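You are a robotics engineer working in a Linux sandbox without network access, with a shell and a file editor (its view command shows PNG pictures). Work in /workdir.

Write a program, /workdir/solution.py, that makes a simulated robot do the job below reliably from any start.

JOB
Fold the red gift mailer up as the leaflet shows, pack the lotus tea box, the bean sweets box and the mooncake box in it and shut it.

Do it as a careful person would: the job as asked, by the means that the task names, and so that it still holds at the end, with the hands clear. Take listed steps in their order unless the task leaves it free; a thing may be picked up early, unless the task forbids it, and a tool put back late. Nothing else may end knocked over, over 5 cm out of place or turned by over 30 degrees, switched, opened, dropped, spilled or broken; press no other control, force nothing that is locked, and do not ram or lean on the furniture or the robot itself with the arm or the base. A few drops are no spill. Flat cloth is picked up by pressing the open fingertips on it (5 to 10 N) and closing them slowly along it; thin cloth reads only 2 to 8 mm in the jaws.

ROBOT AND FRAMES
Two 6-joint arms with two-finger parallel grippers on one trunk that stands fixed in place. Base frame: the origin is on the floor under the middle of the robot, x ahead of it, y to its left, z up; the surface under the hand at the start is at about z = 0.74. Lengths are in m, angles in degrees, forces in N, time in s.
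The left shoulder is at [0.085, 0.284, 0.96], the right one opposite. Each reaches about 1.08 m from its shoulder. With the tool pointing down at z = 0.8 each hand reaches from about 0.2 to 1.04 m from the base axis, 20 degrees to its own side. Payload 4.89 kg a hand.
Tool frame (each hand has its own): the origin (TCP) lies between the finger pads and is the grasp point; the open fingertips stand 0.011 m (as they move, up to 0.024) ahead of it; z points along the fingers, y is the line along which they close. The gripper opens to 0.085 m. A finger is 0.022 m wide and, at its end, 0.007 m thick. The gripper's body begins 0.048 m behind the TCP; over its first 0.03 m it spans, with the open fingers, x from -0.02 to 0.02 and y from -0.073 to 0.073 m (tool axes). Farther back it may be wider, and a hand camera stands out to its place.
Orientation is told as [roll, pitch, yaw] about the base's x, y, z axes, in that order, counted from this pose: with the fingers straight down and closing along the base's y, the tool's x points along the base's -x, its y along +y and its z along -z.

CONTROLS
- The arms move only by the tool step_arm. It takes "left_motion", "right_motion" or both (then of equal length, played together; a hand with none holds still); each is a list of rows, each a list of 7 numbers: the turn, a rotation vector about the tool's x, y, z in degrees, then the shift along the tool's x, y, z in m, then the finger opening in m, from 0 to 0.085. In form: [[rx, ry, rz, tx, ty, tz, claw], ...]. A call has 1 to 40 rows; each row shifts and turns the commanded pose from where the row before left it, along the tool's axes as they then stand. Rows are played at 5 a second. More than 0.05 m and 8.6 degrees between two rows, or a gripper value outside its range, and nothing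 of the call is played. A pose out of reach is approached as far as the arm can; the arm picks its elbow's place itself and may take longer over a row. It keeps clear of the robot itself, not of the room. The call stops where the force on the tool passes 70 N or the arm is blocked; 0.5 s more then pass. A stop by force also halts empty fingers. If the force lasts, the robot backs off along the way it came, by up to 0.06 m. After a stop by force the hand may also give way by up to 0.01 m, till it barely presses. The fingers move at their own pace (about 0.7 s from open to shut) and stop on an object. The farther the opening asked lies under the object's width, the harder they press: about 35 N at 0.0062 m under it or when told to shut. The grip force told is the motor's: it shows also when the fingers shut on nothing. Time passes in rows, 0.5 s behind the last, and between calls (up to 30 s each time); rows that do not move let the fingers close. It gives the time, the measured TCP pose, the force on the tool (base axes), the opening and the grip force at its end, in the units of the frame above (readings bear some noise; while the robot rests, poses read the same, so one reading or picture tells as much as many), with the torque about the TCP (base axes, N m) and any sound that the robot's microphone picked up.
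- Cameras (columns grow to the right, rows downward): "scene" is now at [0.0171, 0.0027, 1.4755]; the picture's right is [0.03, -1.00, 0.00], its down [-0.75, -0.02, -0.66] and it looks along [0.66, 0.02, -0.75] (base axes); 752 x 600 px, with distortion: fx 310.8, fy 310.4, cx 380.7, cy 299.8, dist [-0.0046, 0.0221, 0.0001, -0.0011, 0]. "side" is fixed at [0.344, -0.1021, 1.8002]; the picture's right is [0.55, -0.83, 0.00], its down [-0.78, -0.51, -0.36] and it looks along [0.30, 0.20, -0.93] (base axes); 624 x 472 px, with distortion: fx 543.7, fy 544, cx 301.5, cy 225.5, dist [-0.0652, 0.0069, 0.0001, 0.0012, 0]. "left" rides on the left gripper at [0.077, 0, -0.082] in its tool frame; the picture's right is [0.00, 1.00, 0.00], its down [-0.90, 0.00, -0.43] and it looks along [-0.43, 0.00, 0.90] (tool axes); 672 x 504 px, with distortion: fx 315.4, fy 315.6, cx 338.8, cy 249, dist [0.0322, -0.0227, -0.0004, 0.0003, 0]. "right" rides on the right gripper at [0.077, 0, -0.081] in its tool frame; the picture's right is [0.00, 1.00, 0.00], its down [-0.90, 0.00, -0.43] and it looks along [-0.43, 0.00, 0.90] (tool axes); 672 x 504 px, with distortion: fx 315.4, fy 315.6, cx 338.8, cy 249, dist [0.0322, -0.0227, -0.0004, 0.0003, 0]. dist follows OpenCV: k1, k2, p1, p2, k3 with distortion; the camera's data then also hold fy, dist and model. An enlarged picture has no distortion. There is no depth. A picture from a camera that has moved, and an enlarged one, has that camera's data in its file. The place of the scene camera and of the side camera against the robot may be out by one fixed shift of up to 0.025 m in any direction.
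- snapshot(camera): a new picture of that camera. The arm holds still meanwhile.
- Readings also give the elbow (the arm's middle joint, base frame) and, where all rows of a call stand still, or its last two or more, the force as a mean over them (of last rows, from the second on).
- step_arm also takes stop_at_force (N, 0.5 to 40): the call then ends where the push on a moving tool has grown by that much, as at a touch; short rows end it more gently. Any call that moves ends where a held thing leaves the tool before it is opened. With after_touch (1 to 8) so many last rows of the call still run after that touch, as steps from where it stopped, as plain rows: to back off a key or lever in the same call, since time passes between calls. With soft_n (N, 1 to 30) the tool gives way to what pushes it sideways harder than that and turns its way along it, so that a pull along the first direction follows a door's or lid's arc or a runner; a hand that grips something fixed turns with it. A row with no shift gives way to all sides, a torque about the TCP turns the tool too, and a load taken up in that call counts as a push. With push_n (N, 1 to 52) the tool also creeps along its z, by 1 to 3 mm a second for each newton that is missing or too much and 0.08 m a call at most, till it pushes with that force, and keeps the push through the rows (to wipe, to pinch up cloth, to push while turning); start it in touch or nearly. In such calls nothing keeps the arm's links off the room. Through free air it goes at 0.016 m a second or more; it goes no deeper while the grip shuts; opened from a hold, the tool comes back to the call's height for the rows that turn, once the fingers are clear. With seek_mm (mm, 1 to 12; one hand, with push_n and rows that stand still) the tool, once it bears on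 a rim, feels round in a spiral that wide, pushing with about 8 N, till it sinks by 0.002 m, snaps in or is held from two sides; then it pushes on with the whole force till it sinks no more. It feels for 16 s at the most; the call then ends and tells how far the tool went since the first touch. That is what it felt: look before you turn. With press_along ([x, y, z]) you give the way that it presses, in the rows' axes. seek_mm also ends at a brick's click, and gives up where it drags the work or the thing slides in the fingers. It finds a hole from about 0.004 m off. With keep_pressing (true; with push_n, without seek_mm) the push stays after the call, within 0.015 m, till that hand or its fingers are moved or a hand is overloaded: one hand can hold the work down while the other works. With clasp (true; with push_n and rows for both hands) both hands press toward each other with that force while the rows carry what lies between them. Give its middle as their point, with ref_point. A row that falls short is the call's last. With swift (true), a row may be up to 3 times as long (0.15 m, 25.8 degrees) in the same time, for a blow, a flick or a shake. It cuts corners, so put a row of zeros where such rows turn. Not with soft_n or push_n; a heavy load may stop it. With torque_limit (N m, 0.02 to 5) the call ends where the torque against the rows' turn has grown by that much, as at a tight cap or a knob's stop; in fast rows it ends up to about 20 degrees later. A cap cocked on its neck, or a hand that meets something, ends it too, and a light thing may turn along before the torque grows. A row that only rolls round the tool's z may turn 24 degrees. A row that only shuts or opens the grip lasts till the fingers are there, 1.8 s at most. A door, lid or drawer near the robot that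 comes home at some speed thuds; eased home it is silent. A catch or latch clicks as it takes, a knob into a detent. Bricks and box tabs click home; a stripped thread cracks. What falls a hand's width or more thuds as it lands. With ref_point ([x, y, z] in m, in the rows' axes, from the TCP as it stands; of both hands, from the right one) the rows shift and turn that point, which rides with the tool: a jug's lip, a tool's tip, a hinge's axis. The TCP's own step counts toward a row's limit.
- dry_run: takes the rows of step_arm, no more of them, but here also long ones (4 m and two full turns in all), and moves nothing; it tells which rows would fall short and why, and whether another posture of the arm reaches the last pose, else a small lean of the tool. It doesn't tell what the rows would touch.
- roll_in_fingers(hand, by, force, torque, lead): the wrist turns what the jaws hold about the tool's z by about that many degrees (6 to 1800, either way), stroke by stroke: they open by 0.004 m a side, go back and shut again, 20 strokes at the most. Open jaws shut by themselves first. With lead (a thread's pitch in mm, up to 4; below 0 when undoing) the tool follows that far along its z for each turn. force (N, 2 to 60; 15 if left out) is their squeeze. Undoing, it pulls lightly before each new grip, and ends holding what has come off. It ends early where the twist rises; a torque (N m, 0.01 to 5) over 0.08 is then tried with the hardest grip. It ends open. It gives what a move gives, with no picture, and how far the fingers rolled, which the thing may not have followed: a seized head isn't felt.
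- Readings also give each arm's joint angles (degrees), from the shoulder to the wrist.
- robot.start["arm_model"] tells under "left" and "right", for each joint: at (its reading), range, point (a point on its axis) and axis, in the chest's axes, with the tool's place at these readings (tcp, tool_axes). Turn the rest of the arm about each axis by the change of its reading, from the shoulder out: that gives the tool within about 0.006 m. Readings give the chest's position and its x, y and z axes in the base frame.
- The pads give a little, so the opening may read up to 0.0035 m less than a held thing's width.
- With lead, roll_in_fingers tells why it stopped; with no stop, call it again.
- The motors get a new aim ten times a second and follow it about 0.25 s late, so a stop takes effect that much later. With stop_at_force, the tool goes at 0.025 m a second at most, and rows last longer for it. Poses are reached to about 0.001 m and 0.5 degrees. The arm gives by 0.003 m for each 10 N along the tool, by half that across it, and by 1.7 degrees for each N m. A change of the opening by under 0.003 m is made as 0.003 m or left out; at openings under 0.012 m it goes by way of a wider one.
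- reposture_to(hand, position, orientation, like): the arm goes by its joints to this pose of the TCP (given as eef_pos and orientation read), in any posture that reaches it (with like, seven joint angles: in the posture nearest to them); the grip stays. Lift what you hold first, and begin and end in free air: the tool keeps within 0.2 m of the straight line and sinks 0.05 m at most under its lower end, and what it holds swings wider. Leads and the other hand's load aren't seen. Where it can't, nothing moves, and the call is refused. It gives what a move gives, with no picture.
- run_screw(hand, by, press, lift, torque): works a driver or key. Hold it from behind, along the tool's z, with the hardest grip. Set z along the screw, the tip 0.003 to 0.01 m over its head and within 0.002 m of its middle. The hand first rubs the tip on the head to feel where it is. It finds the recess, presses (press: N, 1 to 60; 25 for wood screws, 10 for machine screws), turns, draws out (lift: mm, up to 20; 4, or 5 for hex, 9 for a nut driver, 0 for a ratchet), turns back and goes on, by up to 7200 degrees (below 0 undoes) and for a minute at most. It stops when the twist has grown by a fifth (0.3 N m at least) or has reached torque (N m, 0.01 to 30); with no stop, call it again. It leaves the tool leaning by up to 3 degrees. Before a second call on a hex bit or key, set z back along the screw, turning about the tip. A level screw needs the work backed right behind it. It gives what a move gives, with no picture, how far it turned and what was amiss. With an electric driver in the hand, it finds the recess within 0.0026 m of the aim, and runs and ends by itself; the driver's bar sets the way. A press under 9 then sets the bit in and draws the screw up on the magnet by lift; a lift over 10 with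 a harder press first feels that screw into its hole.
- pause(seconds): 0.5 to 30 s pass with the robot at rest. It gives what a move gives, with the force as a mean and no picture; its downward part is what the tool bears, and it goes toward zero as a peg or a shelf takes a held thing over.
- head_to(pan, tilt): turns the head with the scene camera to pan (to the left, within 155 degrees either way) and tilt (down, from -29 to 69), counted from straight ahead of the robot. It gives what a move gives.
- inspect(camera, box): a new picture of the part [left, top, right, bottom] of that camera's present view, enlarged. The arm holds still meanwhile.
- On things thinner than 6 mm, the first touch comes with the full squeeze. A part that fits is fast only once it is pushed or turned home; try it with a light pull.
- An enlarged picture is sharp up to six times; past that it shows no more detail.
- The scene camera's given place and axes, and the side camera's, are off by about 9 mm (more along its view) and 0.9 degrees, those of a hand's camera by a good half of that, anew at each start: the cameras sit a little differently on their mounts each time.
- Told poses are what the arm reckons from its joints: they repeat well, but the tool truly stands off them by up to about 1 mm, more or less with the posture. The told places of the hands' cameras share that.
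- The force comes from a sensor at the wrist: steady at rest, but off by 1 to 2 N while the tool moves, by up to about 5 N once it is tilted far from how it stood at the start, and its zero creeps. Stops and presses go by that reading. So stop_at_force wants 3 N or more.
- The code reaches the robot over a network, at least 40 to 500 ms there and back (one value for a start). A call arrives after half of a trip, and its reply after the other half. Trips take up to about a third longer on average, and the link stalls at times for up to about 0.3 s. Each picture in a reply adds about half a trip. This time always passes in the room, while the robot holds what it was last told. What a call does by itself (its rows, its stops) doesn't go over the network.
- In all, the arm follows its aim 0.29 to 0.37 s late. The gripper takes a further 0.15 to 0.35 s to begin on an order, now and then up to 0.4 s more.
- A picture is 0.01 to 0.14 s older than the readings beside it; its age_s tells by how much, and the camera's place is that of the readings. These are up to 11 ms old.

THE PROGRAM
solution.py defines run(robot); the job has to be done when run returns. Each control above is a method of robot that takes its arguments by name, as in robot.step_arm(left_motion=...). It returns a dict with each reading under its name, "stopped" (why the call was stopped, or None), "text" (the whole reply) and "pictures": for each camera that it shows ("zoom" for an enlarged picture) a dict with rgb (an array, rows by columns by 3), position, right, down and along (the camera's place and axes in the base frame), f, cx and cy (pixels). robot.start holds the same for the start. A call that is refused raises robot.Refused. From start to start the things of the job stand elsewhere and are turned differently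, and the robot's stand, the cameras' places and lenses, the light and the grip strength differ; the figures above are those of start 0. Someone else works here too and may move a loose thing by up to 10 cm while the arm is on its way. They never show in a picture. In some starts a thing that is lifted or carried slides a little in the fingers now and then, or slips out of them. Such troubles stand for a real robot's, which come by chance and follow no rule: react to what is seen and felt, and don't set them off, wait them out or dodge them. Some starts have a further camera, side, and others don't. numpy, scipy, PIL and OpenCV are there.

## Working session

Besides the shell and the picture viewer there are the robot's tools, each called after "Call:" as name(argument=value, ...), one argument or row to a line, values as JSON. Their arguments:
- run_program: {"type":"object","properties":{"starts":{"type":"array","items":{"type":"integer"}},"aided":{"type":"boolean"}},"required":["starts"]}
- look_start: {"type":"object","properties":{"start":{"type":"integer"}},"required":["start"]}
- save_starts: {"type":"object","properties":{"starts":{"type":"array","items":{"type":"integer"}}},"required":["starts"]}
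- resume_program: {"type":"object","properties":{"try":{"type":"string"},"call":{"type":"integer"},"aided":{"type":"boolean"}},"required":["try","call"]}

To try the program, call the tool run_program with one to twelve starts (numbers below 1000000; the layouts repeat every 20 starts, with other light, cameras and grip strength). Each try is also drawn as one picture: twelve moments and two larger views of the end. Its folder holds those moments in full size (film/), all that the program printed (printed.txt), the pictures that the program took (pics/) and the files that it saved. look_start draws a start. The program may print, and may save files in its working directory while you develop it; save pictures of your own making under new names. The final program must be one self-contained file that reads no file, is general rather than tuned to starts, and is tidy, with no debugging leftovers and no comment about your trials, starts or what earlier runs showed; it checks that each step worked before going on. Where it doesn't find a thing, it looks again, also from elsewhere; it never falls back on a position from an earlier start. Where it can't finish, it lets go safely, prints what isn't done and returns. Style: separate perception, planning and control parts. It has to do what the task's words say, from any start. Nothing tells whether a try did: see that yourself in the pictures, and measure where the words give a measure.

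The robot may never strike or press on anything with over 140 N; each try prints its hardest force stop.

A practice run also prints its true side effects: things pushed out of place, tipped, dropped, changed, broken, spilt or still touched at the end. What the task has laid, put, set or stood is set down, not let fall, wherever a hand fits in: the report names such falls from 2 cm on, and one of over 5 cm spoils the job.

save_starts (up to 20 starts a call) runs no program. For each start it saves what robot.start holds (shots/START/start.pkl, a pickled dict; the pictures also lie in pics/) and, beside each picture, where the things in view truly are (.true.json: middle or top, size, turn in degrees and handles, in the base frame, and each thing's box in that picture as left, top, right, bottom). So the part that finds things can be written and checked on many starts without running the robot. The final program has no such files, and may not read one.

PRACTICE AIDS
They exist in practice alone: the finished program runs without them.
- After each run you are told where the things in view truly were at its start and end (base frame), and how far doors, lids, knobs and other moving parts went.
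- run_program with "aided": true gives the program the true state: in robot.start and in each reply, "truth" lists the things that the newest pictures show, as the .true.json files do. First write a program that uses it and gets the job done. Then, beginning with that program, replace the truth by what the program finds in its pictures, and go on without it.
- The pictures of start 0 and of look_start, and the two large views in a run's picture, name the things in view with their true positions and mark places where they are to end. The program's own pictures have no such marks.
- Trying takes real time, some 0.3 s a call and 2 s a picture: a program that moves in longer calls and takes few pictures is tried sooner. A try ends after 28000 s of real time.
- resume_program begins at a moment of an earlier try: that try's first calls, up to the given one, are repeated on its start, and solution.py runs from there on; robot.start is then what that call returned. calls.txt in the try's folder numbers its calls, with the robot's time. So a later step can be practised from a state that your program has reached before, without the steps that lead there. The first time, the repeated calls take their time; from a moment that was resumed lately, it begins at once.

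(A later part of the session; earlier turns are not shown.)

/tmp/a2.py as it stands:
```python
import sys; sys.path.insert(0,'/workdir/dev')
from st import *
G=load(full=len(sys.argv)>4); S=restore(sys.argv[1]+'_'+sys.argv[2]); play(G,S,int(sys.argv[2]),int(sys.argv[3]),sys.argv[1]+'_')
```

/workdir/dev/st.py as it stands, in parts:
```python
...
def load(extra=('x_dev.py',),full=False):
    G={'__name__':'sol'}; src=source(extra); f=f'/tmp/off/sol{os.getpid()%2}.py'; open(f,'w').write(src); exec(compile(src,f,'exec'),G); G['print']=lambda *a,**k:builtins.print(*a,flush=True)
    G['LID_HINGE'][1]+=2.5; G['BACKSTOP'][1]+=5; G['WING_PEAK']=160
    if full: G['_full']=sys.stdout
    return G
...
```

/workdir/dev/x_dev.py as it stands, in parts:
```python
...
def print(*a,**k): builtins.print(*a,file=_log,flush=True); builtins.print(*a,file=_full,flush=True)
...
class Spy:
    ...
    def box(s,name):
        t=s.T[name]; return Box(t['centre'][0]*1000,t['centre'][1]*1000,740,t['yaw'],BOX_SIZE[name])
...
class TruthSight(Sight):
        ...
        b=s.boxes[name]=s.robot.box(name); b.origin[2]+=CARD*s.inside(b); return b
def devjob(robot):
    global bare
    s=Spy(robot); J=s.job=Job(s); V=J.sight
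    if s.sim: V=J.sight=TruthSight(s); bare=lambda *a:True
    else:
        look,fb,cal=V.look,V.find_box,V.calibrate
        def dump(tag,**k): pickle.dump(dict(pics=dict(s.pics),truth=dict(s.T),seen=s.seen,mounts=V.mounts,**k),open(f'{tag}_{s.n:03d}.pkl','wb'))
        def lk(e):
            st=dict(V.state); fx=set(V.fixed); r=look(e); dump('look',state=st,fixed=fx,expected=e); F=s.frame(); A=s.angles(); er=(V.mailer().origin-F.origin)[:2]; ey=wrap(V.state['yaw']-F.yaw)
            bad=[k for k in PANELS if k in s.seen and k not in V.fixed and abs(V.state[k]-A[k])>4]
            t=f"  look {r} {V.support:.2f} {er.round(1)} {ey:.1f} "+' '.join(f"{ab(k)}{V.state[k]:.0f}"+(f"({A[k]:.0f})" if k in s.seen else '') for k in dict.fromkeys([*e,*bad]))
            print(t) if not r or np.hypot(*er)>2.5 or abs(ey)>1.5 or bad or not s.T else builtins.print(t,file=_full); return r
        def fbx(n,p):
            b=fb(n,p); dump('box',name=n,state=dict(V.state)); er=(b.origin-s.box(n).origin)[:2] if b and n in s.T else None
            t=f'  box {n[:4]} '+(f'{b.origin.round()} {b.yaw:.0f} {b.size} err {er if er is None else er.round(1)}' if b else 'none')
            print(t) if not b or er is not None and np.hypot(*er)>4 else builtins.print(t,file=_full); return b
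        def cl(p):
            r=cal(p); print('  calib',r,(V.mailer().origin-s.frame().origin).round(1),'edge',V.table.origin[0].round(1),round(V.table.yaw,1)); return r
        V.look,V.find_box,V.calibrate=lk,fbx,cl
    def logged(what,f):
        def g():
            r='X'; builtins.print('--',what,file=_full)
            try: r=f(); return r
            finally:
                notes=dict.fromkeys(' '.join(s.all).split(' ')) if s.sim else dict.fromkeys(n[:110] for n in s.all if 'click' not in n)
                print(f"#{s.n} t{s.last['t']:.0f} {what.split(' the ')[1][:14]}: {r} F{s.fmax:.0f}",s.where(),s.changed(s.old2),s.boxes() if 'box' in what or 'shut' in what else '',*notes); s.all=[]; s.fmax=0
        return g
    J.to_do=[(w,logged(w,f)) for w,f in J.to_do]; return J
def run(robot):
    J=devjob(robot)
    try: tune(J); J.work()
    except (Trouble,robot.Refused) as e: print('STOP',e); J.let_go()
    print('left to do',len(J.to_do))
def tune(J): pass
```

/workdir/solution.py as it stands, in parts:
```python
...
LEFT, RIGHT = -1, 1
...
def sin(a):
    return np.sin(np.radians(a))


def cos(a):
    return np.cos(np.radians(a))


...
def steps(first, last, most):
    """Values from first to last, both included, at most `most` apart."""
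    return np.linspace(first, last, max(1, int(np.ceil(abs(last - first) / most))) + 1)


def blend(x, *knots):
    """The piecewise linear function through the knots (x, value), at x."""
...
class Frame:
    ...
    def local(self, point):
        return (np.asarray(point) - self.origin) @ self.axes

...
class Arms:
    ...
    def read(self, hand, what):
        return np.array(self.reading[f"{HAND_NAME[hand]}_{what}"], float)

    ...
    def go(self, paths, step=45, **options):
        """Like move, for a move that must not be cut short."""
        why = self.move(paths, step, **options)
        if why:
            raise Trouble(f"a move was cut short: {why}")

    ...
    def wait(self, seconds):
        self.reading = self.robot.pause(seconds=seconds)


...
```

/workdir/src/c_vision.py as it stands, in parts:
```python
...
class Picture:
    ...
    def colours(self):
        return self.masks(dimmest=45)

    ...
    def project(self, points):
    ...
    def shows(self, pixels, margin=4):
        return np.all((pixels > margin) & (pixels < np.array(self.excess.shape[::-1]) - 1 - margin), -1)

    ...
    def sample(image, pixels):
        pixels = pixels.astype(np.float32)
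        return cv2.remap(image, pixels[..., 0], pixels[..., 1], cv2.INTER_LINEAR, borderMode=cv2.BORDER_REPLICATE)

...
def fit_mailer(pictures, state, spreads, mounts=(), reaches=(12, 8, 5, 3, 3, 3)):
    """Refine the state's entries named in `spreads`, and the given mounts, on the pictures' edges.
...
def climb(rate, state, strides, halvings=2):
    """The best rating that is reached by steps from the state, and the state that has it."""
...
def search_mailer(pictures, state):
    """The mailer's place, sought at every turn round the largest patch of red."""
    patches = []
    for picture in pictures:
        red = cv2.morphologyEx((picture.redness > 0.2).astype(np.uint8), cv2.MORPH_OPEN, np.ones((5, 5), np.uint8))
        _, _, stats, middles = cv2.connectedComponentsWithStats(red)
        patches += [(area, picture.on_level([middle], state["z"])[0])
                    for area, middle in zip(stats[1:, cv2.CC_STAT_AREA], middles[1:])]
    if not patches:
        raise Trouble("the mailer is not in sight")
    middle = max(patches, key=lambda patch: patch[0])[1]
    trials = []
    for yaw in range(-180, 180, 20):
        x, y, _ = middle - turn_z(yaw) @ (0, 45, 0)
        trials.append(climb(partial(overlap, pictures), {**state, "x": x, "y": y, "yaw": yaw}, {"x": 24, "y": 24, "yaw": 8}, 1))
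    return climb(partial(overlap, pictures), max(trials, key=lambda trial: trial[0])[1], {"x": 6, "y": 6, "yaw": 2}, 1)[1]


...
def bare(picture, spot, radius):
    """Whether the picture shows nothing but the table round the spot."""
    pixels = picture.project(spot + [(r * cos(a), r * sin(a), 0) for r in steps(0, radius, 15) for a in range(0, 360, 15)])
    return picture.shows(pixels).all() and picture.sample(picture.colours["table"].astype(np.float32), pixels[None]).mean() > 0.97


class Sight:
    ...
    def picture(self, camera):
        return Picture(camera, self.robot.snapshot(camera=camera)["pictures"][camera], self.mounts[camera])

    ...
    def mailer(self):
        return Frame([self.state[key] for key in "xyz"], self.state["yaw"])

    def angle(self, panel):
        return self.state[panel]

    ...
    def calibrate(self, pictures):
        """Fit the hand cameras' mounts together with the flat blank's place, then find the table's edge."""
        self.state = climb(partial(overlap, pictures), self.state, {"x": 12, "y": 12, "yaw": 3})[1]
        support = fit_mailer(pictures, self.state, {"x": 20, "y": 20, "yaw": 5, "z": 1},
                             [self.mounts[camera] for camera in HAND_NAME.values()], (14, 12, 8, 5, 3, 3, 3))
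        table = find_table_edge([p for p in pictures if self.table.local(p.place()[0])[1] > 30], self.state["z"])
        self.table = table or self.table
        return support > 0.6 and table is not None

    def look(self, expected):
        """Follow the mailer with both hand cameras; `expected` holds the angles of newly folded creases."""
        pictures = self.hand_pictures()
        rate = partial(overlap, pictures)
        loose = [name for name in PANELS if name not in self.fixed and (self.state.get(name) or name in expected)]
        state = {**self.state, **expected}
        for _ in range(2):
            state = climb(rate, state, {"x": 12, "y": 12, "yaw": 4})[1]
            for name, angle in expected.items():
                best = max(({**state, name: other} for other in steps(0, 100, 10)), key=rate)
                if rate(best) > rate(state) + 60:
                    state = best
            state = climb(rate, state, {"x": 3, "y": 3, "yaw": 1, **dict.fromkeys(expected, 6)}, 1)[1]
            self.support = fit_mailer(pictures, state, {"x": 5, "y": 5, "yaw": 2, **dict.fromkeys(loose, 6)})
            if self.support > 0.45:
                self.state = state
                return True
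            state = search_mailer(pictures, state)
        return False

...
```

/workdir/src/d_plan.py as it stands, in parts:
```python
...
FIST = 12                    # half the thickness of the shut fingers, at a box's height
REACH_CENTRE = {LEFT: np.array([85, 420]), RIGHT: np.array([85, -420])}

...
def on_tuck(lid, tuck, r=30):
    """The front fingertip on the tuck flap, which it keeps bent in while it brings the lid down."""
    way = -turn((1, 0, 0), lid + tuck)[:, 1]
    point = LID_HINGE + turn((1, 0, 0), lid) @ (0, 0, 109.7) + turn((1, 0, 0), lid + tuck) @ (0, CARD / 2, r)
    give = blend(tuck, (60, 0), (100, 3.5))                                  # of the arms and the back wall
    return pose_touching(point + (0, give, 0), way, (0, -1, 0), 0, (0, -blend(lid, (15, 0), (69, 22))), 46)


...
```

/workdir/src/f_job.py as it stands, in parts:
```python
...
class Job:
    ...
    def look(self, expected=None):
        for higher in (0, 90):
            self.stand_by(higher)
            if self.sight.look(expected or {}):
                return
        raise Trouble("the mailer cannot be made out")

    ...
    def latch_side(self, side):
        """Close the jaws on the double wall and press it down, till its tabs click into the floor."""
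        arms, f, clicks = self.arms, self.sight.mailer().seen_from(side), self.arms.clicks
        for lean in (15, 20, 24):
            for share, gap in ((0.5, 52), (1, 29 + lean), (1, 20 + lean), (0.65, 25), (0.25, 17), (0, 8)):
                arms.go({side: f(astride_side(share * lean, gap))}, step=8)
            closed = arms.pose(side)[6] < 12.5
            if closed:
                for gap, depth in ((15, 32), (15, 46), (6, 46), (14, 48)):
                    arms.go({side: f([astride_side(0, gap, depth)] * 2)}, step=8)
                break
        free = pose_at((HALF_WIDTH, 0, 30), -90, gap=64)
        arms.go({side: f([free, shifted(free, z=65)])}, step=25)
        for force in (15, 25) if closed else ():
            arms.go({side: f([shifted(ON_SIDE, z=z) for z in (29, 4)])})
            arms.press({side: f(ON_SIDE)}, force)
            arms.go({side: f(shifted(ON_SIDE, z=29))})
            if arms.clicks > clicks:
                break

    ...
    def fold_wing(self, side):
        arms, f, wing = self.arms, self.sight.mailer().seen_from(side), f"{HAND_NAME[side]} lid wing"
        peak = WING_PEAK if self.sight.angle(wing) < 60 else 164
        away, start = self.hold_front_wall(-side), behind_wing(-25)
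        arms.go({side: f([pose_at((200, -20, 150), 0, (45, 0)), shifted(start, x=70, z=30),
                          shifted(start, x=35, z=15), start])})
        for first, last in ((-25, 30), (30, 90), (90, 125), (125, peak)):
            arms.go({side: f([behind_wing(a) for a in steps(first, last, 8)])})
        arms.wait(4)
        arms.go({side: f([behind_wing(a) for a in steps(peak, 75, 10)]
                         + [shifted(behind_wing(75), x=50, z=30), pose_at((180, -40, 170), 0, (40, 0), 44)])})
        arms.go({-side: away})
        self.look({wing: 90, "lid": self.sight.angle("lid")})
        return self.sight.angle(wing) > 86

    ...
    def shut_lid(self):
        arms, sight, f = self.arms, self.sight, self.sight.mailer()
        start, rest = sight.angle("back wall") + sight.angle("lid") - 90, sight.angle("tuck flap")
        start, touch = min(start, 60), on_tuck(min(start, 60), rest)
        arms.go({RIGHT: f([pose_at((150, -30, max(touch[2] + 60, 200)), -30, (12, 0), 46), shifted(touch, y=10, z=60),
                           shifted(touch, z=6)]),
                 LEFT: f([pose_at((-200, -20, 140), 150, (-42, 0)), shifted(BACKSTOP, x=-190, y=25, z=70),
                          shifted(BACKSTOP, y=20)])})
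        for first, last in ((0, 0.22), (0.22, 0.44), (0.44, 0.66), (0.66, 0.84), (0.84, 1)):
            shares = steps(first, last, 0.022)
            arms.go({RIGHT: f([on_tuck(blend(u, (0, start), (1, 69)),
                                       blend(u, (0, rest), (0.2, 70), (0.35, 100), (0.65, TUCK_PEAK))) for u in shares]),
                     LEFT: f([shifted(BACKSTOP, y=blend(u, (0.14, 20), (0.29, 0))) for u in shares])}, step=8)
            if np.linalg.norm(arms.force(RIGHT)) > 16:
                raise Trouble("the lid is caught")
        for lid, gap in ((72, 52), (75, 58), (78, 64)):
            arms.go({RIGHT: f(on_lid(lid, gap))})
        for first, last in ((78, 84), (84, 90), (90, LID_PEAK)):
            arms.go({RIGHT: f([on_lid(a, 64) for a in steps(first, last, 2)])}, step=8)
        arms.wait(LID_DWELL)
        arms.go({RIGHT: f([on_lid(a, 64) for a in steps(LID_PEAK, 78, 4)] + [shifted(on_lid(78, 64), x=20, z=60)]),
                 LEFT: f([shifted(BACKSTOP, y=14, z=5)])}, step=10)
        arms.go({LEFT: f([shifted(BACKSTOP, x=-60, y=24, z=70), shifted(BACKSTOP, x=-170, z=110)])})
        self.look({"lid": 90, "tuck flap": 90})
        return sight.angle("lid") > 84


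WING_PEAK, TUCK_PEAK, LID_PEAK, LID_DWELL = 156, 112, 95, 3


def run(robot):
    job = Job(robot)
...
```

View /workdir/runs/024_start23/film.png

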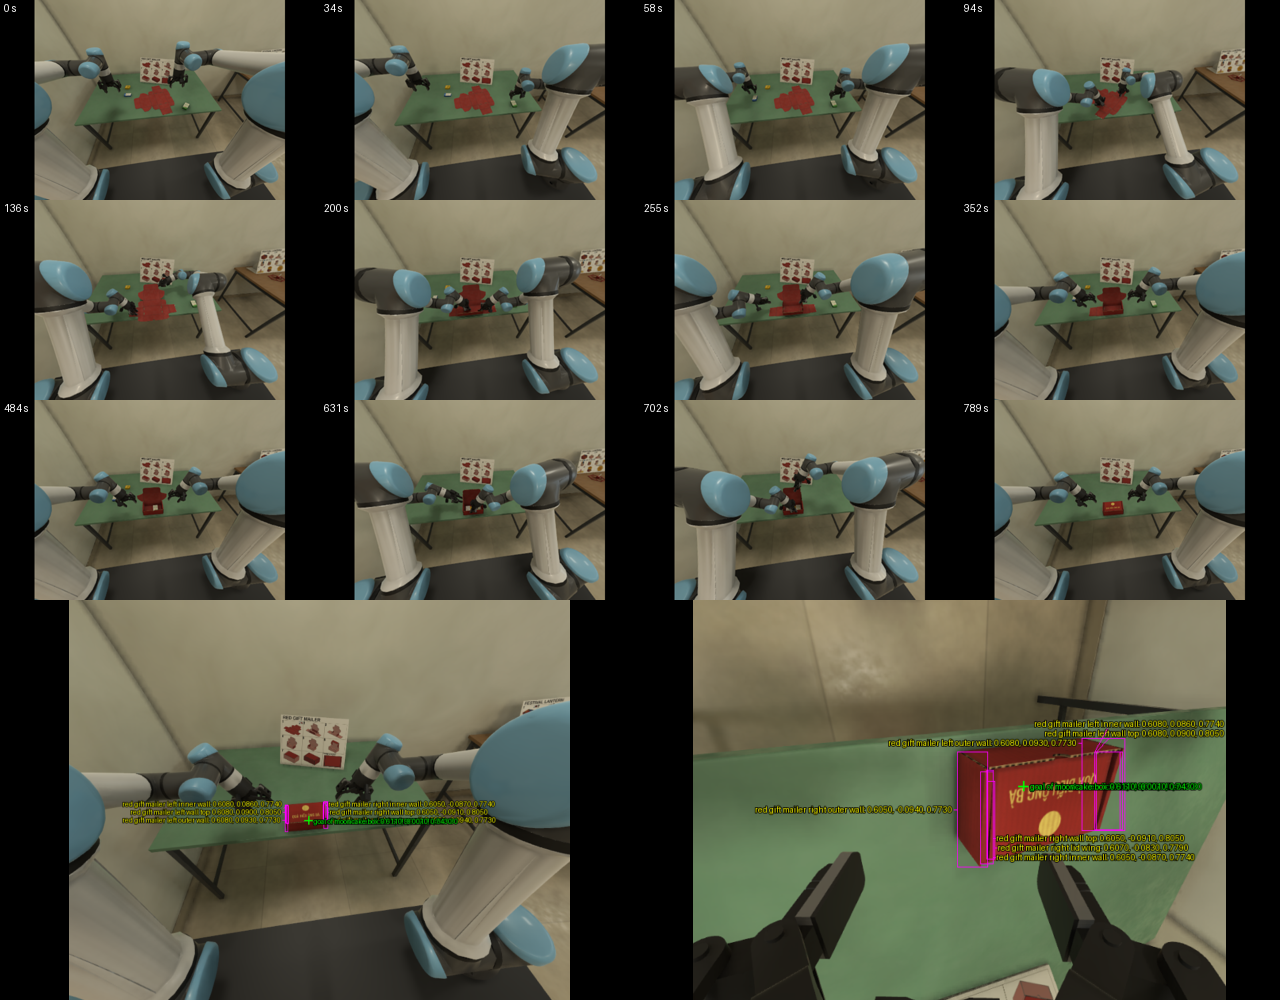

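```bash
cd /workdir; sed -n '15,25p' runs/024_start23/full.txt | cut -c1-150;  awk '/^-- roll the left/{c++} c==2' runs/024_start23/full.txt | head -34 | cut -c1-150 | sed 's/| R 9[0-9],[^@]*//'; awk '/^-- pack the bean/{c++} c==1' runs/024_start23/full.txt | grep -B3 -A5 "stopped in row 6" | head -12 | cut -c1-130
```

```text
#13 t334 L -90,9,15.5 F-0,-0,1 w3 | R 88,0,32.3 F0,-0,0 w16 @609,1,-90 
#14 t336 L -90,9,15.5 F-1,-1,1 w3 | R 88,0,18.2 F-0,-1,0 w15 @609,1,-90 
#15 t337 L -90,9,15.4 F0,-1,0 w3 | R 91,-0,18.5 F-1,-0,0 w9 @609,1,-90 riw109
#16 t339 L -90,8,15.5 F-1,-0,1 w3 | R 89,-1,16.4 F1,-0,0 w14 @610,1,-90 rwt77 riw102
#17 t341 L -90,8,15.5 F-1,-0,0 w3 | R 94,-1,93.3 F1,-0,-1 w64 @610,1,-90 
#18 t344 L -90,8,15.5 F-0,-0,0 w3 | R 90,-1,68.4 F0,-0,-0 @610,1,-90 
#19 t345 L -90,9,15.5 F-0,0,0 w3 | R 89,0,65.5 F-0,-4,16 @609,1,-90 rwt85 riw95 heard: click, click
#20 t346 L -90,9,15.5 F-1,-0,0 w3 | R 91,-0,92.6 F0,-0,-1 @609,1,-90 
#21 t349 L -91,-33,124.2 F-0,0,-0 w30 | R 119,-31,133.9 F-0,0,-0 @610,1,-90 lfe86 lbe84
#22 t351  @610,1,-90 
  look True 0.74 [-0.2 -0.6] -0.6 row88(90) fw91 bw87
-- roll the left wall over its ears
#47 t397 R 92,8,14.9 F1,-0,0 w30 @610,1,-91 
#48 t399 R 90,8,14.7 F1,0,1 w9 @610,-1,-91 
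#49 t402 L -111,-0,62.5 F0,1,1 w85 @610,-1,-91 
#50 t404 L -69,-0,84.7 F-2,0,1 w85 @610,-1,-91 lfe89 lbe89 low86
#51 t406 L -68,0,72.8 F-2,-1,1 w71 @610,-1,-91 
#52 t407 L -68,-0,61.8 F-1,-1,0 w58 @610,-1,-91 low88
#53 t408 L -69,0,55.9 F-1,-1,1 w52 @610,-1,-91 lwt66 liw34
#54 t410 L -74,-0,29.0 F-0,-1,1 w52 @610,-1,-91 lwt90 liw46
#55 t412 L -82,0,28.0 F1,-0,1 w45 @610,0,-91 lwt97 liw51
#56 t414 L -86,-1,28.7 F1,-1,0 w35 @610,0,-91 liw58
#57 t415 L -88,-0,30.6 F3,-1,-0 w27 @610,0,-91 liw64
#58 t417 L -87,-0,32.2 F3,-1,0 w20 @610,0,-91 lwt90 liw74
#59 t419 L -87,-0,32.8 F6,-0,-0 w16 @610,1,-91 lwt82 liw86
#60 t421 L -76,-1,28.9 F-1,0,0 w52 @610,-1,-91 lwt78 liw61
#61 t423 L -84,-0,26.2 F-0,-1,-0 w48 @610,-1,-91 lwt84 liw67
#62 t425 L -87,0,27.7 F1,0,-1 w41 @610,0,-91 lwt87 liw70
#63 t426 L -89,-0,30.9 F2,-0,-1 w26 @610,0,-91 lwt84 liw83
#64 t428 L -89,-0,31.4 F1,-0,-1 w17 @610,0,-91 lwt75 liw97 stopped in row 2 (left hand): the held thing left the tool; the com
#65 t429 L -89,-0,31.5 F-0,-1,-1 w17 @610,0,-91 
#66 t431 L -89,-0,32.4 F1,-0,-0 w11 @610,0,-91 low90 lwt70 liw108
#67 t433 L -87,-0,32.4 F-0,-0,0 w15 @610,0,-91 
#68 t434 L -87,-1,18.5 F-0,0,0 w15 @610,0,-91 
#69 t436 L -90,-1,18.3 F1,-0,0 w9 @610,0,-91 
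#70 t438 L -88,-1,16.6 F-0,-0,0 w14 @610,0,-91 lwt76 liw103
#71 t440 L -93,0,94.4 F0,-0,-0 w65 @610,0,-91 
#72 t443 L -90,0,69.0 F-0,-1,-0 @610,0,-91 lwt78
#73 t444 L -89,0,65.7 F-0,-4,15 @610,0,-91 lwt83 liw97 heard: click, click
#74 t445 L -90,-0,93.3 F-0,-0,-1 @610,0,-91 
#75 t448 L -119,-32,134.5 F0,0,-0 @611,0,-91 
#76 t450  @611,0,-91 
  look True 0.72 [-0.4 -1.4] 0.0 low89(90) fw91 bw88
#78 t450 left wall over: True F15 @611,0,-91 lfe90 lbe90 low90 lwt83 liw96  stopped in row 2 (left hand): the held thing left the tool; the commanded 
-- pack the lotus tea box
#114 t507 L -404,196,74.1 F0,0,1 w85 @611,-2,-91 
  box bean [813. 399. 739.] 90 (40, 75, 18) err [0.5 0.4]
#116 t510 L -405,196,38.4 F-0,-1,0 w70 @611,-2,-91 
#117 t512 L -405,196,16.9 F1,0,2 w70 @611,-2,-91  stopped in row 6 (left hand): the force on the tool changed by as much as was as
#118 t513 L -405,196,16.9 F0,0,2 w70 @611,-2,-91 
#119 t514 L -405,196,86.5 F0,-0,-0 w70 @611,-2,-91 
#120 t516 L -405,195,73.5 F-0,-1,0 w85 @611,-2,-91 
  box bean [831. 449. 739.] 91 (40, 75, 18) err [ 1.1 -0.7]
#122 t518 L -455,212,72.5 F0,-0,-0 w85 @611,-2,-91 
--
#146 t562 L 2,-11,99.9 F-1,-1,-0 w85 @611,-1,-91 
#148 t565  @611,-1,-91 
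```

```bash
cd /workdir; python3 - <<'E'
p='src/f_job.py'; s=open(p).read()
def rep(a,b):
    global s
    assert s.count(a)==1,(a,s.count(a)); s=s.replace(a,b)
rep("for lean in (15, 20, 24):","for lean in (15, 20, 24, 20):")
rep("for force in (15, 25) if closed else ():","for force in (15, 24, 33) if closed else ():")
rep("if arms.clicks > clicks:","if arms.clicks >= clicks + 2:")
rep("WING_PEAK, TUCK_PEAK, LID_PEAK, LID_DWELL = 156, 112, 95, 3\n\n\n","")
rep('''peak = WING_PEAK if self.sight.angle(wing) < 60 else 164''','''peak = WING_PEAKS[self.sight.angle(wing) > 60]''')
rep('''            shares = steps(first, last, 0.022)
            arms.go({RIGHT: f([on_tuck(blend(u, (0, start), (1, 69)),
                                       blend(u, (0, rest), (0.2, 70), (0.35, 100), (0.65, TUCK_PEAK))) for u in shares]),
                     LEFT:''','''            shares = steps(first, last, 0.022)
            angles = [(blend(u, (0, start), (1, 69)), blend(u, (0, rest), (0.2, 70), (0.35, 100), (0.65, 112)))
                      for u in shares]
            arms.go({RIGHT: f([on_tuck(lid, tuck) for lid, tuck in angles]),
                     LEFT:''')
rep("(90, LID_PEAK))","(90, 95))"); rep("arms.wait(LID_DWELL)","arms.wait(6)"); rep("steps(LID_PEAK, 78, 4)","steps(95, 78, 4)")
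rep('''        self.look({"lid": 90, "tuck flap": 90})''','''        arms.wait(5)
        self.look({"lid": 90, "tuck flap": 90})''')
open(p,'w').write(s)
p='src/d_plan.py'; s=open(p).read()
rep("REACH_CENTRE =","WING_PEAKS = (156, 164)      # to which a wing is folded at first, and again if it springs back too far\nREACH_CENTRE =")
open(p,'w').write(s)
p='src/c_vision.py'; s=open(p).read()
rep('''            self.support = fit_mailer(pictures, state, {"x": 5, "y": 5, "yaw": 2, **dict.fromkeys(loose, 6)})
            if self.support > 0.45:''','''            if fit_mailer(pictures, state, {"x": 5, "y": 5, "yaw": 2, **dict.fromkeys(loose, 6)}) > 0.45:''')
rep('"yaw": 5, "z": 1}','"yaw": 5, "z": 0.25}')
rep('''        trials.append(climb(partial(overlap, pictures), {**state, "x": x, "y": y, "yaw": yaw}, {"x": 24, "y": 24, "yaw": 8}, 1))
    return climb(partial(overlap, pictures), max(trials, key=lambda trial: trial[0])[1], {"x": 6, "y": 6, "yaw": 2}, 1)[1]''',
'''        trials.append(climb(rate, {**state, "x": x, "y": y, "yaw": yaw}, {"x": 24, "y": 24, "yaw": 8}, 1))
    return climb(rate, max(trials, key=lambda trial: trial[0])[1], {"x": 6, "y": 6, "yaw": 2}, 1)[1]''')
rep('''    trials = []
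    for yaw in range(-180''','''    rate, trials = partial(overlap, pictures), []
    for yaw in range(-180''')
rep('''    pixels = picture.project(spot + [(r * cos(a), r * sin(a), 0) for r in steps(0, radius, 15) for a in range(0, 360, 15)])
    return picture.shows(pixels).all() and picture.sample(picture.colours["table"].astype(np.float32), pixels[None]).mean() > 0.97''',
'''    disc = [(r * cos(a), r * sin(a), 0) for r in steps(0, radius, 15) for a in range(0, 360, 15)]
    pixels, table = picture.project(spot + disc), picture.colours["table"].astype(np.float32)
    return picture.shows(pixels).all() and picture.sample(table, pixels[None]).mean() > 0.97''')
open(p,'w').write(s)
p='dev/x_dev.py'; s=open(p).read()
rep("{V.support:.2f}","{SUP[0]:.2f}")
rep("def devjob(robot):","SUP=[0]; _fm=fit_mailer\ndef fit_mailer(*a):\n    SUP[0]=_fm(*a); return SUP[0]\ndef devjob(robot):")
rep("        def cl(p):","""        pb=V.packed_box
        def pbx(n,p):
            b=pb(n,p); dump('box',name=n,state=dict(V.state)); er=(b.origin-s.box(n).origin)[:2] if b and n in s.T else None
            t=f'  packed {n[:4]} '+(f'{V.mailer().local(b.origin).round()} {b.size} err {er if er is None else er.round(1)}' if b else 'none')
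            print(t) if not b or er is not None and np.hypot(*er)>4 else builtins.print(t,file=_full); return b
        V.packed_box=pbx
        def cl(p):""")
rep("    print('left to do',len(J.to_do))","    print('left to do',len(J.to_do)); J.arms.wait(20); print('end',J.robot.angles().get('lid'),J.robot.angles().get('tuck flap'))")
open(p,'w').write(s)
p='dev/st.py'; s=open(p).read(); rep("G['WING_PEAK']=160","G['WING_PEAKS']=(160,164)"); open(p,'w').write(s)
E
python3 dev/build.py; awk 'length>120{print FILENAME": "FNR": "length}' solution.py; python3 -m pyflakes solution.py; cp solution.py /tmp/final_v1.py; python3 dev/build.py x_dev.py; timeout 500 python3 /tmp/a2.py L15 11 15 2>&1 | cut -c1-120 | head -8; python3 /tmp/b1.py | tail -12 | cut -c1-160
```

```text
#12 t35 left wing: True F9 @592,-2,-91 llw89  NEAR lcpl/llw:2
#24 t70 right wing: True F11 @592,0,-91 rlw90  NEAR rcpl/rlw:2
#34 t102 tuck flap: True F9 @591,0,-91 tf43  
#52 t152 lid: False F9 @589,-0,-91 lid54 tf65 l:50,3,13,0 b:-52,5,12,1 m:-2,2,14,2 
#70 t203 lid: False F9 @586,0,-91 lid56 l:50,3,13,0 b:-52,5,12,1 m:-2,2,14,3 
#88 t254 lid: False F10 @581,0,-91 lid71 tf93 l:50,4,13,0 b:-52,6,12,1 m:-2,2,14,3 
#106 t305 lid: False F8 @577,0,-91  l:50,5,13,0 b:-53,7,12,1 m:-2,3,14,3 
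5 0/right l off [ 1. 12.] 2 (45, 80, 20) q0.71 fullTrue
6 2/left l off [ 28. -27.] -1 (45, 80, 20) q0.66 fullFalse
7 2/left b off [15. -4.] -2 (40, 75, 18) q0.97 fullTrue
8 2/left m missed
9 3/right m missed
10 17/right l missed
0.051474526225323655
high 17 [[0.25, 0.08, 0.0, 0.73], [0.54, 0.9, 0.38, 0.92], [1.02, 1.65, 0.68, 1.19]]
near 14 [[0.04, 0.1, 0.0, 0.83], [0.38, 0.74, 0.31, 0.92], [1.11, 1.81, 0.75, 1.15]]
pre 4 [[0.71, 0.41, 0.5, 0.81], [1.22, 0.6, 0.75, 0.83], [2.12, 0.99, 1.7, 0.9]]
in 6 [[0.28, 0.62, 0.06, 0.71], [1.22, 0.78, 0.19, 0.74], [3.36, 1.56, 0.62, 0.94]]
start 73 [[0.82, 0.63, 0.12, 0.7], [3.52, 2.84, 0.62, 0.92], [9.77, 6.39, 1.85, 1.2]]
python3.13: No module named pyflakes
```

Call:
run_program(
  starts=[20,21,44,26,28,29,30,72,33,34,36,37],
  aided=true,
)

```text
start 20: the program ran to its end; ended at 589 s after 309 calls; force stops 0; side effects: none; picture: runs/025_start20/film.png
truly, at the start (base frame, m): red gift mailer middle [0.658, -0.042, 0.741], turned -13.0 degrees; lotus tea box middle [0.617, -0.332, 0.75], turned 144.0 degrees; red gift mailer inside top [0.659, -0.038, 0.743], turned -13.0 degrees; bean sweets box middle [0.698, 0.324, 0.749], turned 160.0 degrees; mooncake box middle [0.701, 0.418, 0.751], turned -164.0 degrees; red gift mailer right front ear middle [0.75, -0.153, 0.741], turned to -0.0 degrees (shut 90.0, open 0.0); red gift mailer tuck flap middle [0.718, 0.208, 0.741], turned to -0.0 degrees (shut 90.0, open 0.0); red gift mailer front wall middle [0.638, -0.127, 0.741], turned to 0.0 degrees (shut 90.0, open 0.0); red gift mailer left lid wing middle [0.596, 0.152, 0.741], turned to 0.0 degrees (shut 90.0, open 0.0); red gift mailer lid middle [0.699, 0.128, 0.741], turned to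 -0.0 degrees (shut 90.0, open 0.0); red gift mailer right outer wall middle [0.78, -0.071, 0.741], turned to -0.0 degrees (shut 90.0, open 0.0); red gift mailer right wall top middle [0.814, -0.079, 0.741], turned to 0.0 degrees (shut 90.0, open 0.0); red gift mailer right inner wall middle [0.847, -0.087, 0.741], turned to 0.0 degrees (shut 90.0, open 0.0); red gift mailer left front ear middle [0.526, -0.1, 0.741], turned to -0.0 degrees (shut 90.0, open 0.0); red gift mailer left back ear middle [0.566, 0.069, 0.741], turned to 0.0 degrees (shut 90.0, open 0.0); red gift mailer right lid wing middle [0.801, 0.104, 0.741], turned to 0.0 degrees (shut 90.0, open 0.0)
truly, at the end (base frame, m): red gift mailer middle [0.585, -0.002, 0.741], turned -91.0 degrees; lotus tea box middle [0.66, -0.401, 0.75], turned 90.0 degrees; red gift mailer inside top [0.589, -0.002, 0.743], turned -91.0 degrees; bean sweets box middle [0.582, 0.38, 0.749], turned 90.0 degrees; mooncake box middle [0.701, 0.418, 0.751], turned -164.0 degrees; red gift mailer right wall top middle [0.583, -0.135, 0.794], turned to 37.1 degrees (shut 90.0, open 0.0); red gift mailer right inner wall middle [0.583, -0.106, 0.808], turned to 72.5 degrees (shut 90.0, open 0.0); red gift mailer left front ear middle [0.549, 0.09, 0.776], turned to 86.1 degrees (shut 90.0, open 0.0); red gift mailer right front ear middle [0.546, -0.094, 0.776], turned to 85.1 degrees (shut 90.0, open 0.0); red gift mailer right lid wing middle [0.669, -0.109, 0.856], turned to 0.1 degrees (shut 90.0, open 0.0); red gift mailer left lid wing middle [0.672, 0.102, 0.856], turned to 0.1 degrees (shut 90.0, open 0.0); red gift mailer right outer wall middle [0.583, -0.115, 0.766], turned to 51.4 degrees (shut 90.0, open 0.0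); red gift mailer left wall top middle [0.587, 0.158, 0.742], turned to -0.0 degrees (shut 90.0, open 0.0); red gift mailer left inner wall middle [0.588, 0.192, 0.742], turned to -0.0 degrees (shut 90.0, open 0.0); red gift mailer right back ear middle [0.623, -0.097, 0.777], turned to 80.3 degrees (shut 90.0, open 0.0); red gift mailer left back ear middle [0.626, 0.091, 0.777], turned to 81.3 degrees (shut 90.0, open 0.0)
truly, parts that move: red gift mailer right front ear turns from 90 (shut) to 0 (open) degrees: -0 at the start, -5.6 to 149.1 on the way, 85.1 at the end; red gift mailer tuck flap turns from 90 (shut) to 0 (open) degrees: -0 at the start, -0 to 1.8 on the way, 1.4 at the end; red gift mailer front wall turns from 90 (shut) to 0 (open) degrees: 0 at the start, -4.2 to 137.6 on the way, 79.7 at the end; red gift mailer left lid wing turns from 90 (shut) to 0 (open) degrees: 0 at the start, 0 to 0.1 on the way, 0.1 at the end; red gift mailer lid turns from 90 (shut) to 0 (open) degrees: -0 at the start, -3.8 to 13 on the way, -1.1 at the end; red gift mailer right outer wall turns from 90 (shut) to 0 (open) degrees: -0 at the start, -0 to 90.4 on the way, 51.4 at the end; red gift mailer right wall top turns from 90 (shut) to 0 (open) degrees: 0 at the start, 0 to 77.2 on the way, 37.1 at the end; red gift mailer right inner wall turns from 90 (shut) to 0 (open) degrees: 0 at the start, 0 to 121.8 on the way, 72.5 at the end

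start 21: the program ran to its end; ended at 697 s after 362 calls; force stops 0; side effects: none; picture: runs/025_start21/film.png
truly, at the start (base frame, m): red gift mailer middle [0.471, -0.034, 0.741], turned -67.0 degrees; lotus tea box middle [0.718, -0.232, 0.75], turned -153.0 degrees; red gift mailer inside top [0.474, -0.032, 0.743], turned -67.0 degrees; bean sweets box middle [0.497, 0.312, 0.749], turned 143.0 degrees; mooncake box middle [0.651, 0.267, 0.751], turned 137.0 degrees; red gift mailer left lid wing middle [0.591, 0.131, 0.741], turned to 0.0 degrees (shut 90.0, open 0.0); red gift mailer tuck flap middle [0.708, 0.066, 0.741], turned to -0.0 degrees (shut 90.0, open 0.0); red gift mailer right back ear middle [0.595, -0.106, 0.741], turned to 0.0 degrees (shut 90.0, open 0.0); red gift mailer right inner wall middle [0.545, -0.213, 0.741], turned to 0.0 degrees (shut 90.0, open 0.0); red gift mailer right wall top middle [0.532, -0.181, 0.741], turned to 0.0 degrees (shut 90.0, open 0.0); red gift mailer right outer wall middle [0.519, -0.149, 0.741], turned to -0.0 degrees (shut 90.0, open 0.0); red gift mailer right lid wing middle [0.673, -0.063, 0.741], turned to 0.0 degrees (shut 90.0, open 0.0); red gift mailer left back ear middle [0.506, 0.106, 0.741], turned to 0.0 degrees (shut 90.0, open 0.0); red gift mailer lid middle [0.632, 0.034, 0.741], turned to -0.0 degrees (shut 90.0, open 0.0); mailer leaflet middle [0.955, 0.095, 0.873], turned -73.0 degrees; red gift mailer back wall middle [0.552, 0.0, 0.741], turned to -0.0 degrees (shut 90.0, open 0.0)
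truly, at the end (base frame, m): red gift mailer middle [0.588, 0.001, 0.741], turned -91.0 degrees; lotus tea box middle [0.59, -0.047, 0.753], turned -92.0 degrees; red gift mailer inside top [0.592, 0.001, 0.743], turned -91.0 degrees; bean sweets box middle [0.592, 0.052, 0.752], turned 90.0 degrees; mooncake box middle [0.591, 0.002, 0.754], turned 178.0 degrees; red gift mailer right wall top middle [0.587, -0.09, 0.805], turned to 83.6 degrees (shut 90.0, open 0.0); red gift mailer left wall top middle [0.589, 0.091, 0.805], turned to 82.9 degrees (shut 90.0, open 0.0); red gift mailer right front ear middle [0.556, -0.089, 0.772], turned to 89.5 degrees (shut 90.0, open 0.0); red gift mailer left front ear middle [0.558, 0.091, 0.772], turned to 89.5 degrees (shut 90.0, open 0.0); red gift mailer right outer wall middle [0.587, -0.093, 0.773], turned to 89.6 degrees (shut 90.0, open 0.0); red gift mailer right lid wing middle [0.589, -0.082, 0.779], turned to 89.3 degrees (shut 90.0, open 0.0); red gift mailer left outer wall middle [0.589, 0.094, 0.773], turned to 89.6 degrees (shut 90.0, open 0.0); red gift mailer right inner wall middle [0.587, -0.086, 0.774], turned to 95.7 degrees (shut 90.0, open 0.0); red gift mailer left lid wing middle [0.59, 0.083, 0.779], turned to 89.8 degrees (shut 90.0, open 0.0); red gift mailer left inner wall middle [0.589, 0.087, 0.774], turned to 96.4 degrees (shut 90.0, open 0.0); red gift mailer right back ear middle [0.618, -0.09, 0.771], turned to 89.5 degrees (shut 90.0, open 0.0)
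truly, parts that move: red gift mailer left lid wing turns from 90 (shut) to 0 (open) degrees: 0 at the start, 0 to 154.5 on the way, 89.8 at the end; red gift mailer tuck flap turns from 90 (shut) to 0 (open) degrees: -0 at the start, -0 to 118.3 on the way, 88.2 at the end; red gift mailer right back ear turns from 90 (shut) to 0 (open) degrees: 0 at the start, -1.2 to 143.6 on the way, 89.5 at the end; red gift mailer right inner wall turns from 90 (shut) to 0 (open) degrees: 0 at the start, 0 to 108.8 on the way, 95.7 at the end; red gift mailer right wall top turns from 90 (shut) to 0 (open) degrees: 0 at the start, 0 to 99 on the way, 83.6 at the end; red gift mailer right outer wall turns from 90 (shut) to 0 (open) degrees: -0 at the start, -0 to 90.4 on the way, 89.6 at the end; red gift mailer right lid wing turns from 90 (shut) to 0 (open) degrees: 0 at the start, -0.2 to 153.8 on the way, 89.3 at the end; red gift mailer left back ear turns from 90 (shut) to 0 (open) degrees: 0 at the start, -3 to 141.5 on the way, 89.5 at the end

start 44: the program ran to its end; ended at 917 s after 432 calls; force stops 0; side effects: none; picture: runs/025_start44/film.png
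truly, at the start (base frame, m): red gift mailer middle [0.62, 0.093, 0.741], turned 101.0 degrees; lotus tea box middle [0.631, -0.24, 0.75], turned -68.0 degrees; red gift mailer inside top [0.616, 0.092, 0.743], turned 101.0 degrees; bean sweets box middle [0.7, 0.564, 0.749], turned -153.0 degrees; mooncake box middle [0.581, 0.388, 0.751], turned -73.0 degrees; red gift mailer left back ear middle [0.556, -0.036, 0.741], turned to 0.0 degrees (shut 90.0, open 0.0); red gift mailer left lid wing middle [0.467, -0.043, 0.741], turned to 0.0 degrees (shut 90.0, open 0.0); red gift mailer left wall top middle [0.649, -0.064, 0.741], turned to 0.0 degrees (shut 90.0, open 0.0); red gift mailer left outer wall middle [0.643, -0.03, 0.741], turned to -0.0 degrees (shut 90.0, open 0.0); red gift mailer left inner wall middle [0.656, -0.098, 0.741], turned to 0.0 degrees (shut 90.0, open 0.0); red gift mailer back wall middle [0.533, 0.077, 0.741], turned to -0.0 degrees (shut 90.0, open 0.0); red gift mailer lid middle [0.448, 0.061, 0.741], turned to -0.0 degrees (shut 90.0, open 0.0); red gift mailer right inner wall middle [0.583, 0.284, 0.741], turned to 0.0 degrees (shut 90.0, open 0.0); red gift mailer left front ear middle [0.726, -0.004, 0.741], turned to -0.0 degrees (shut 90.0, open 0.0); red gift mailer right wall top middle [0.59, 0.25, 0.741], turned to 0.0 degrees (shut 90.0, open 0.0); red gift mailer tuck flap middle [0.367, 0.045, 0.741], turned to -0.0 degrees (shut 90.0, open 0.0)
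truly, at the end (base frame, m): red gift mailer middle [0.519, -0.002, 0.741], turned -87.0 degrees; lotus tea box middle [0.527, -0.063, 0.753], turned -87.0 degrees; red gift mailer inside top [0.523, -0.002, 0.743], turned -87.0 degrees; bean sweets box middle [0.526, 0.033, 0.752], turned -88.0 degrees; mooncake box middle [0.521, -0.015, 0.754], turned -86.0 degrees; red gift mailer left wall top middle [0.514, 0.09, 0.806], turned to 72.5 degrees (shut 90.0, open 0.0); red gift mailer right wall top middle [0.524, -0.092, 0.805], turned to 83.8 degrees (shut 90.0, open 0.0); red gift mailer right lid wing middle [0.52, -0.085, 0.794], turned to 88.8 degrees (shut 90.0, open 0.0); red gift mailer left lid wing middle [0.512, 0.072, 0.796], turned to 110.1 degrees (shut 90.0, open 0.0); red gift mailer right front ear middle [0.493, -0.094, 0.772], turned to 89.5 degrees (shut 90.0, open 0.0); red gift mailer left outer wall middle [0.514, 0.092, 0.773], turned to 88.0 degrees (shut 90.0, open 0.0); red gift mailer right outer wall middle [0.525, -0.096, 0.773], turned to 89.6 degrees (shut 90.0, open 0.0); red gift mailer right inner wall middle [0.524, -0.088, 0.774], turned to 95.5 degrees (shut 90.0, open 0.0); red gift mailer left front ear middle [0.483, 0.086, 0.772], turned to 89.4 degrees (shut 90.0, open 0.0); red gift mailer left inner wall middle [0.515, 0.072, 0.779], turned to 81.2 degrees (shut 90.0, open 0.0); red gift mailer left back ear middle [0.545, 0.09, 0.771], turned to 89.4 degrees (shut 90.0, open 0.0)
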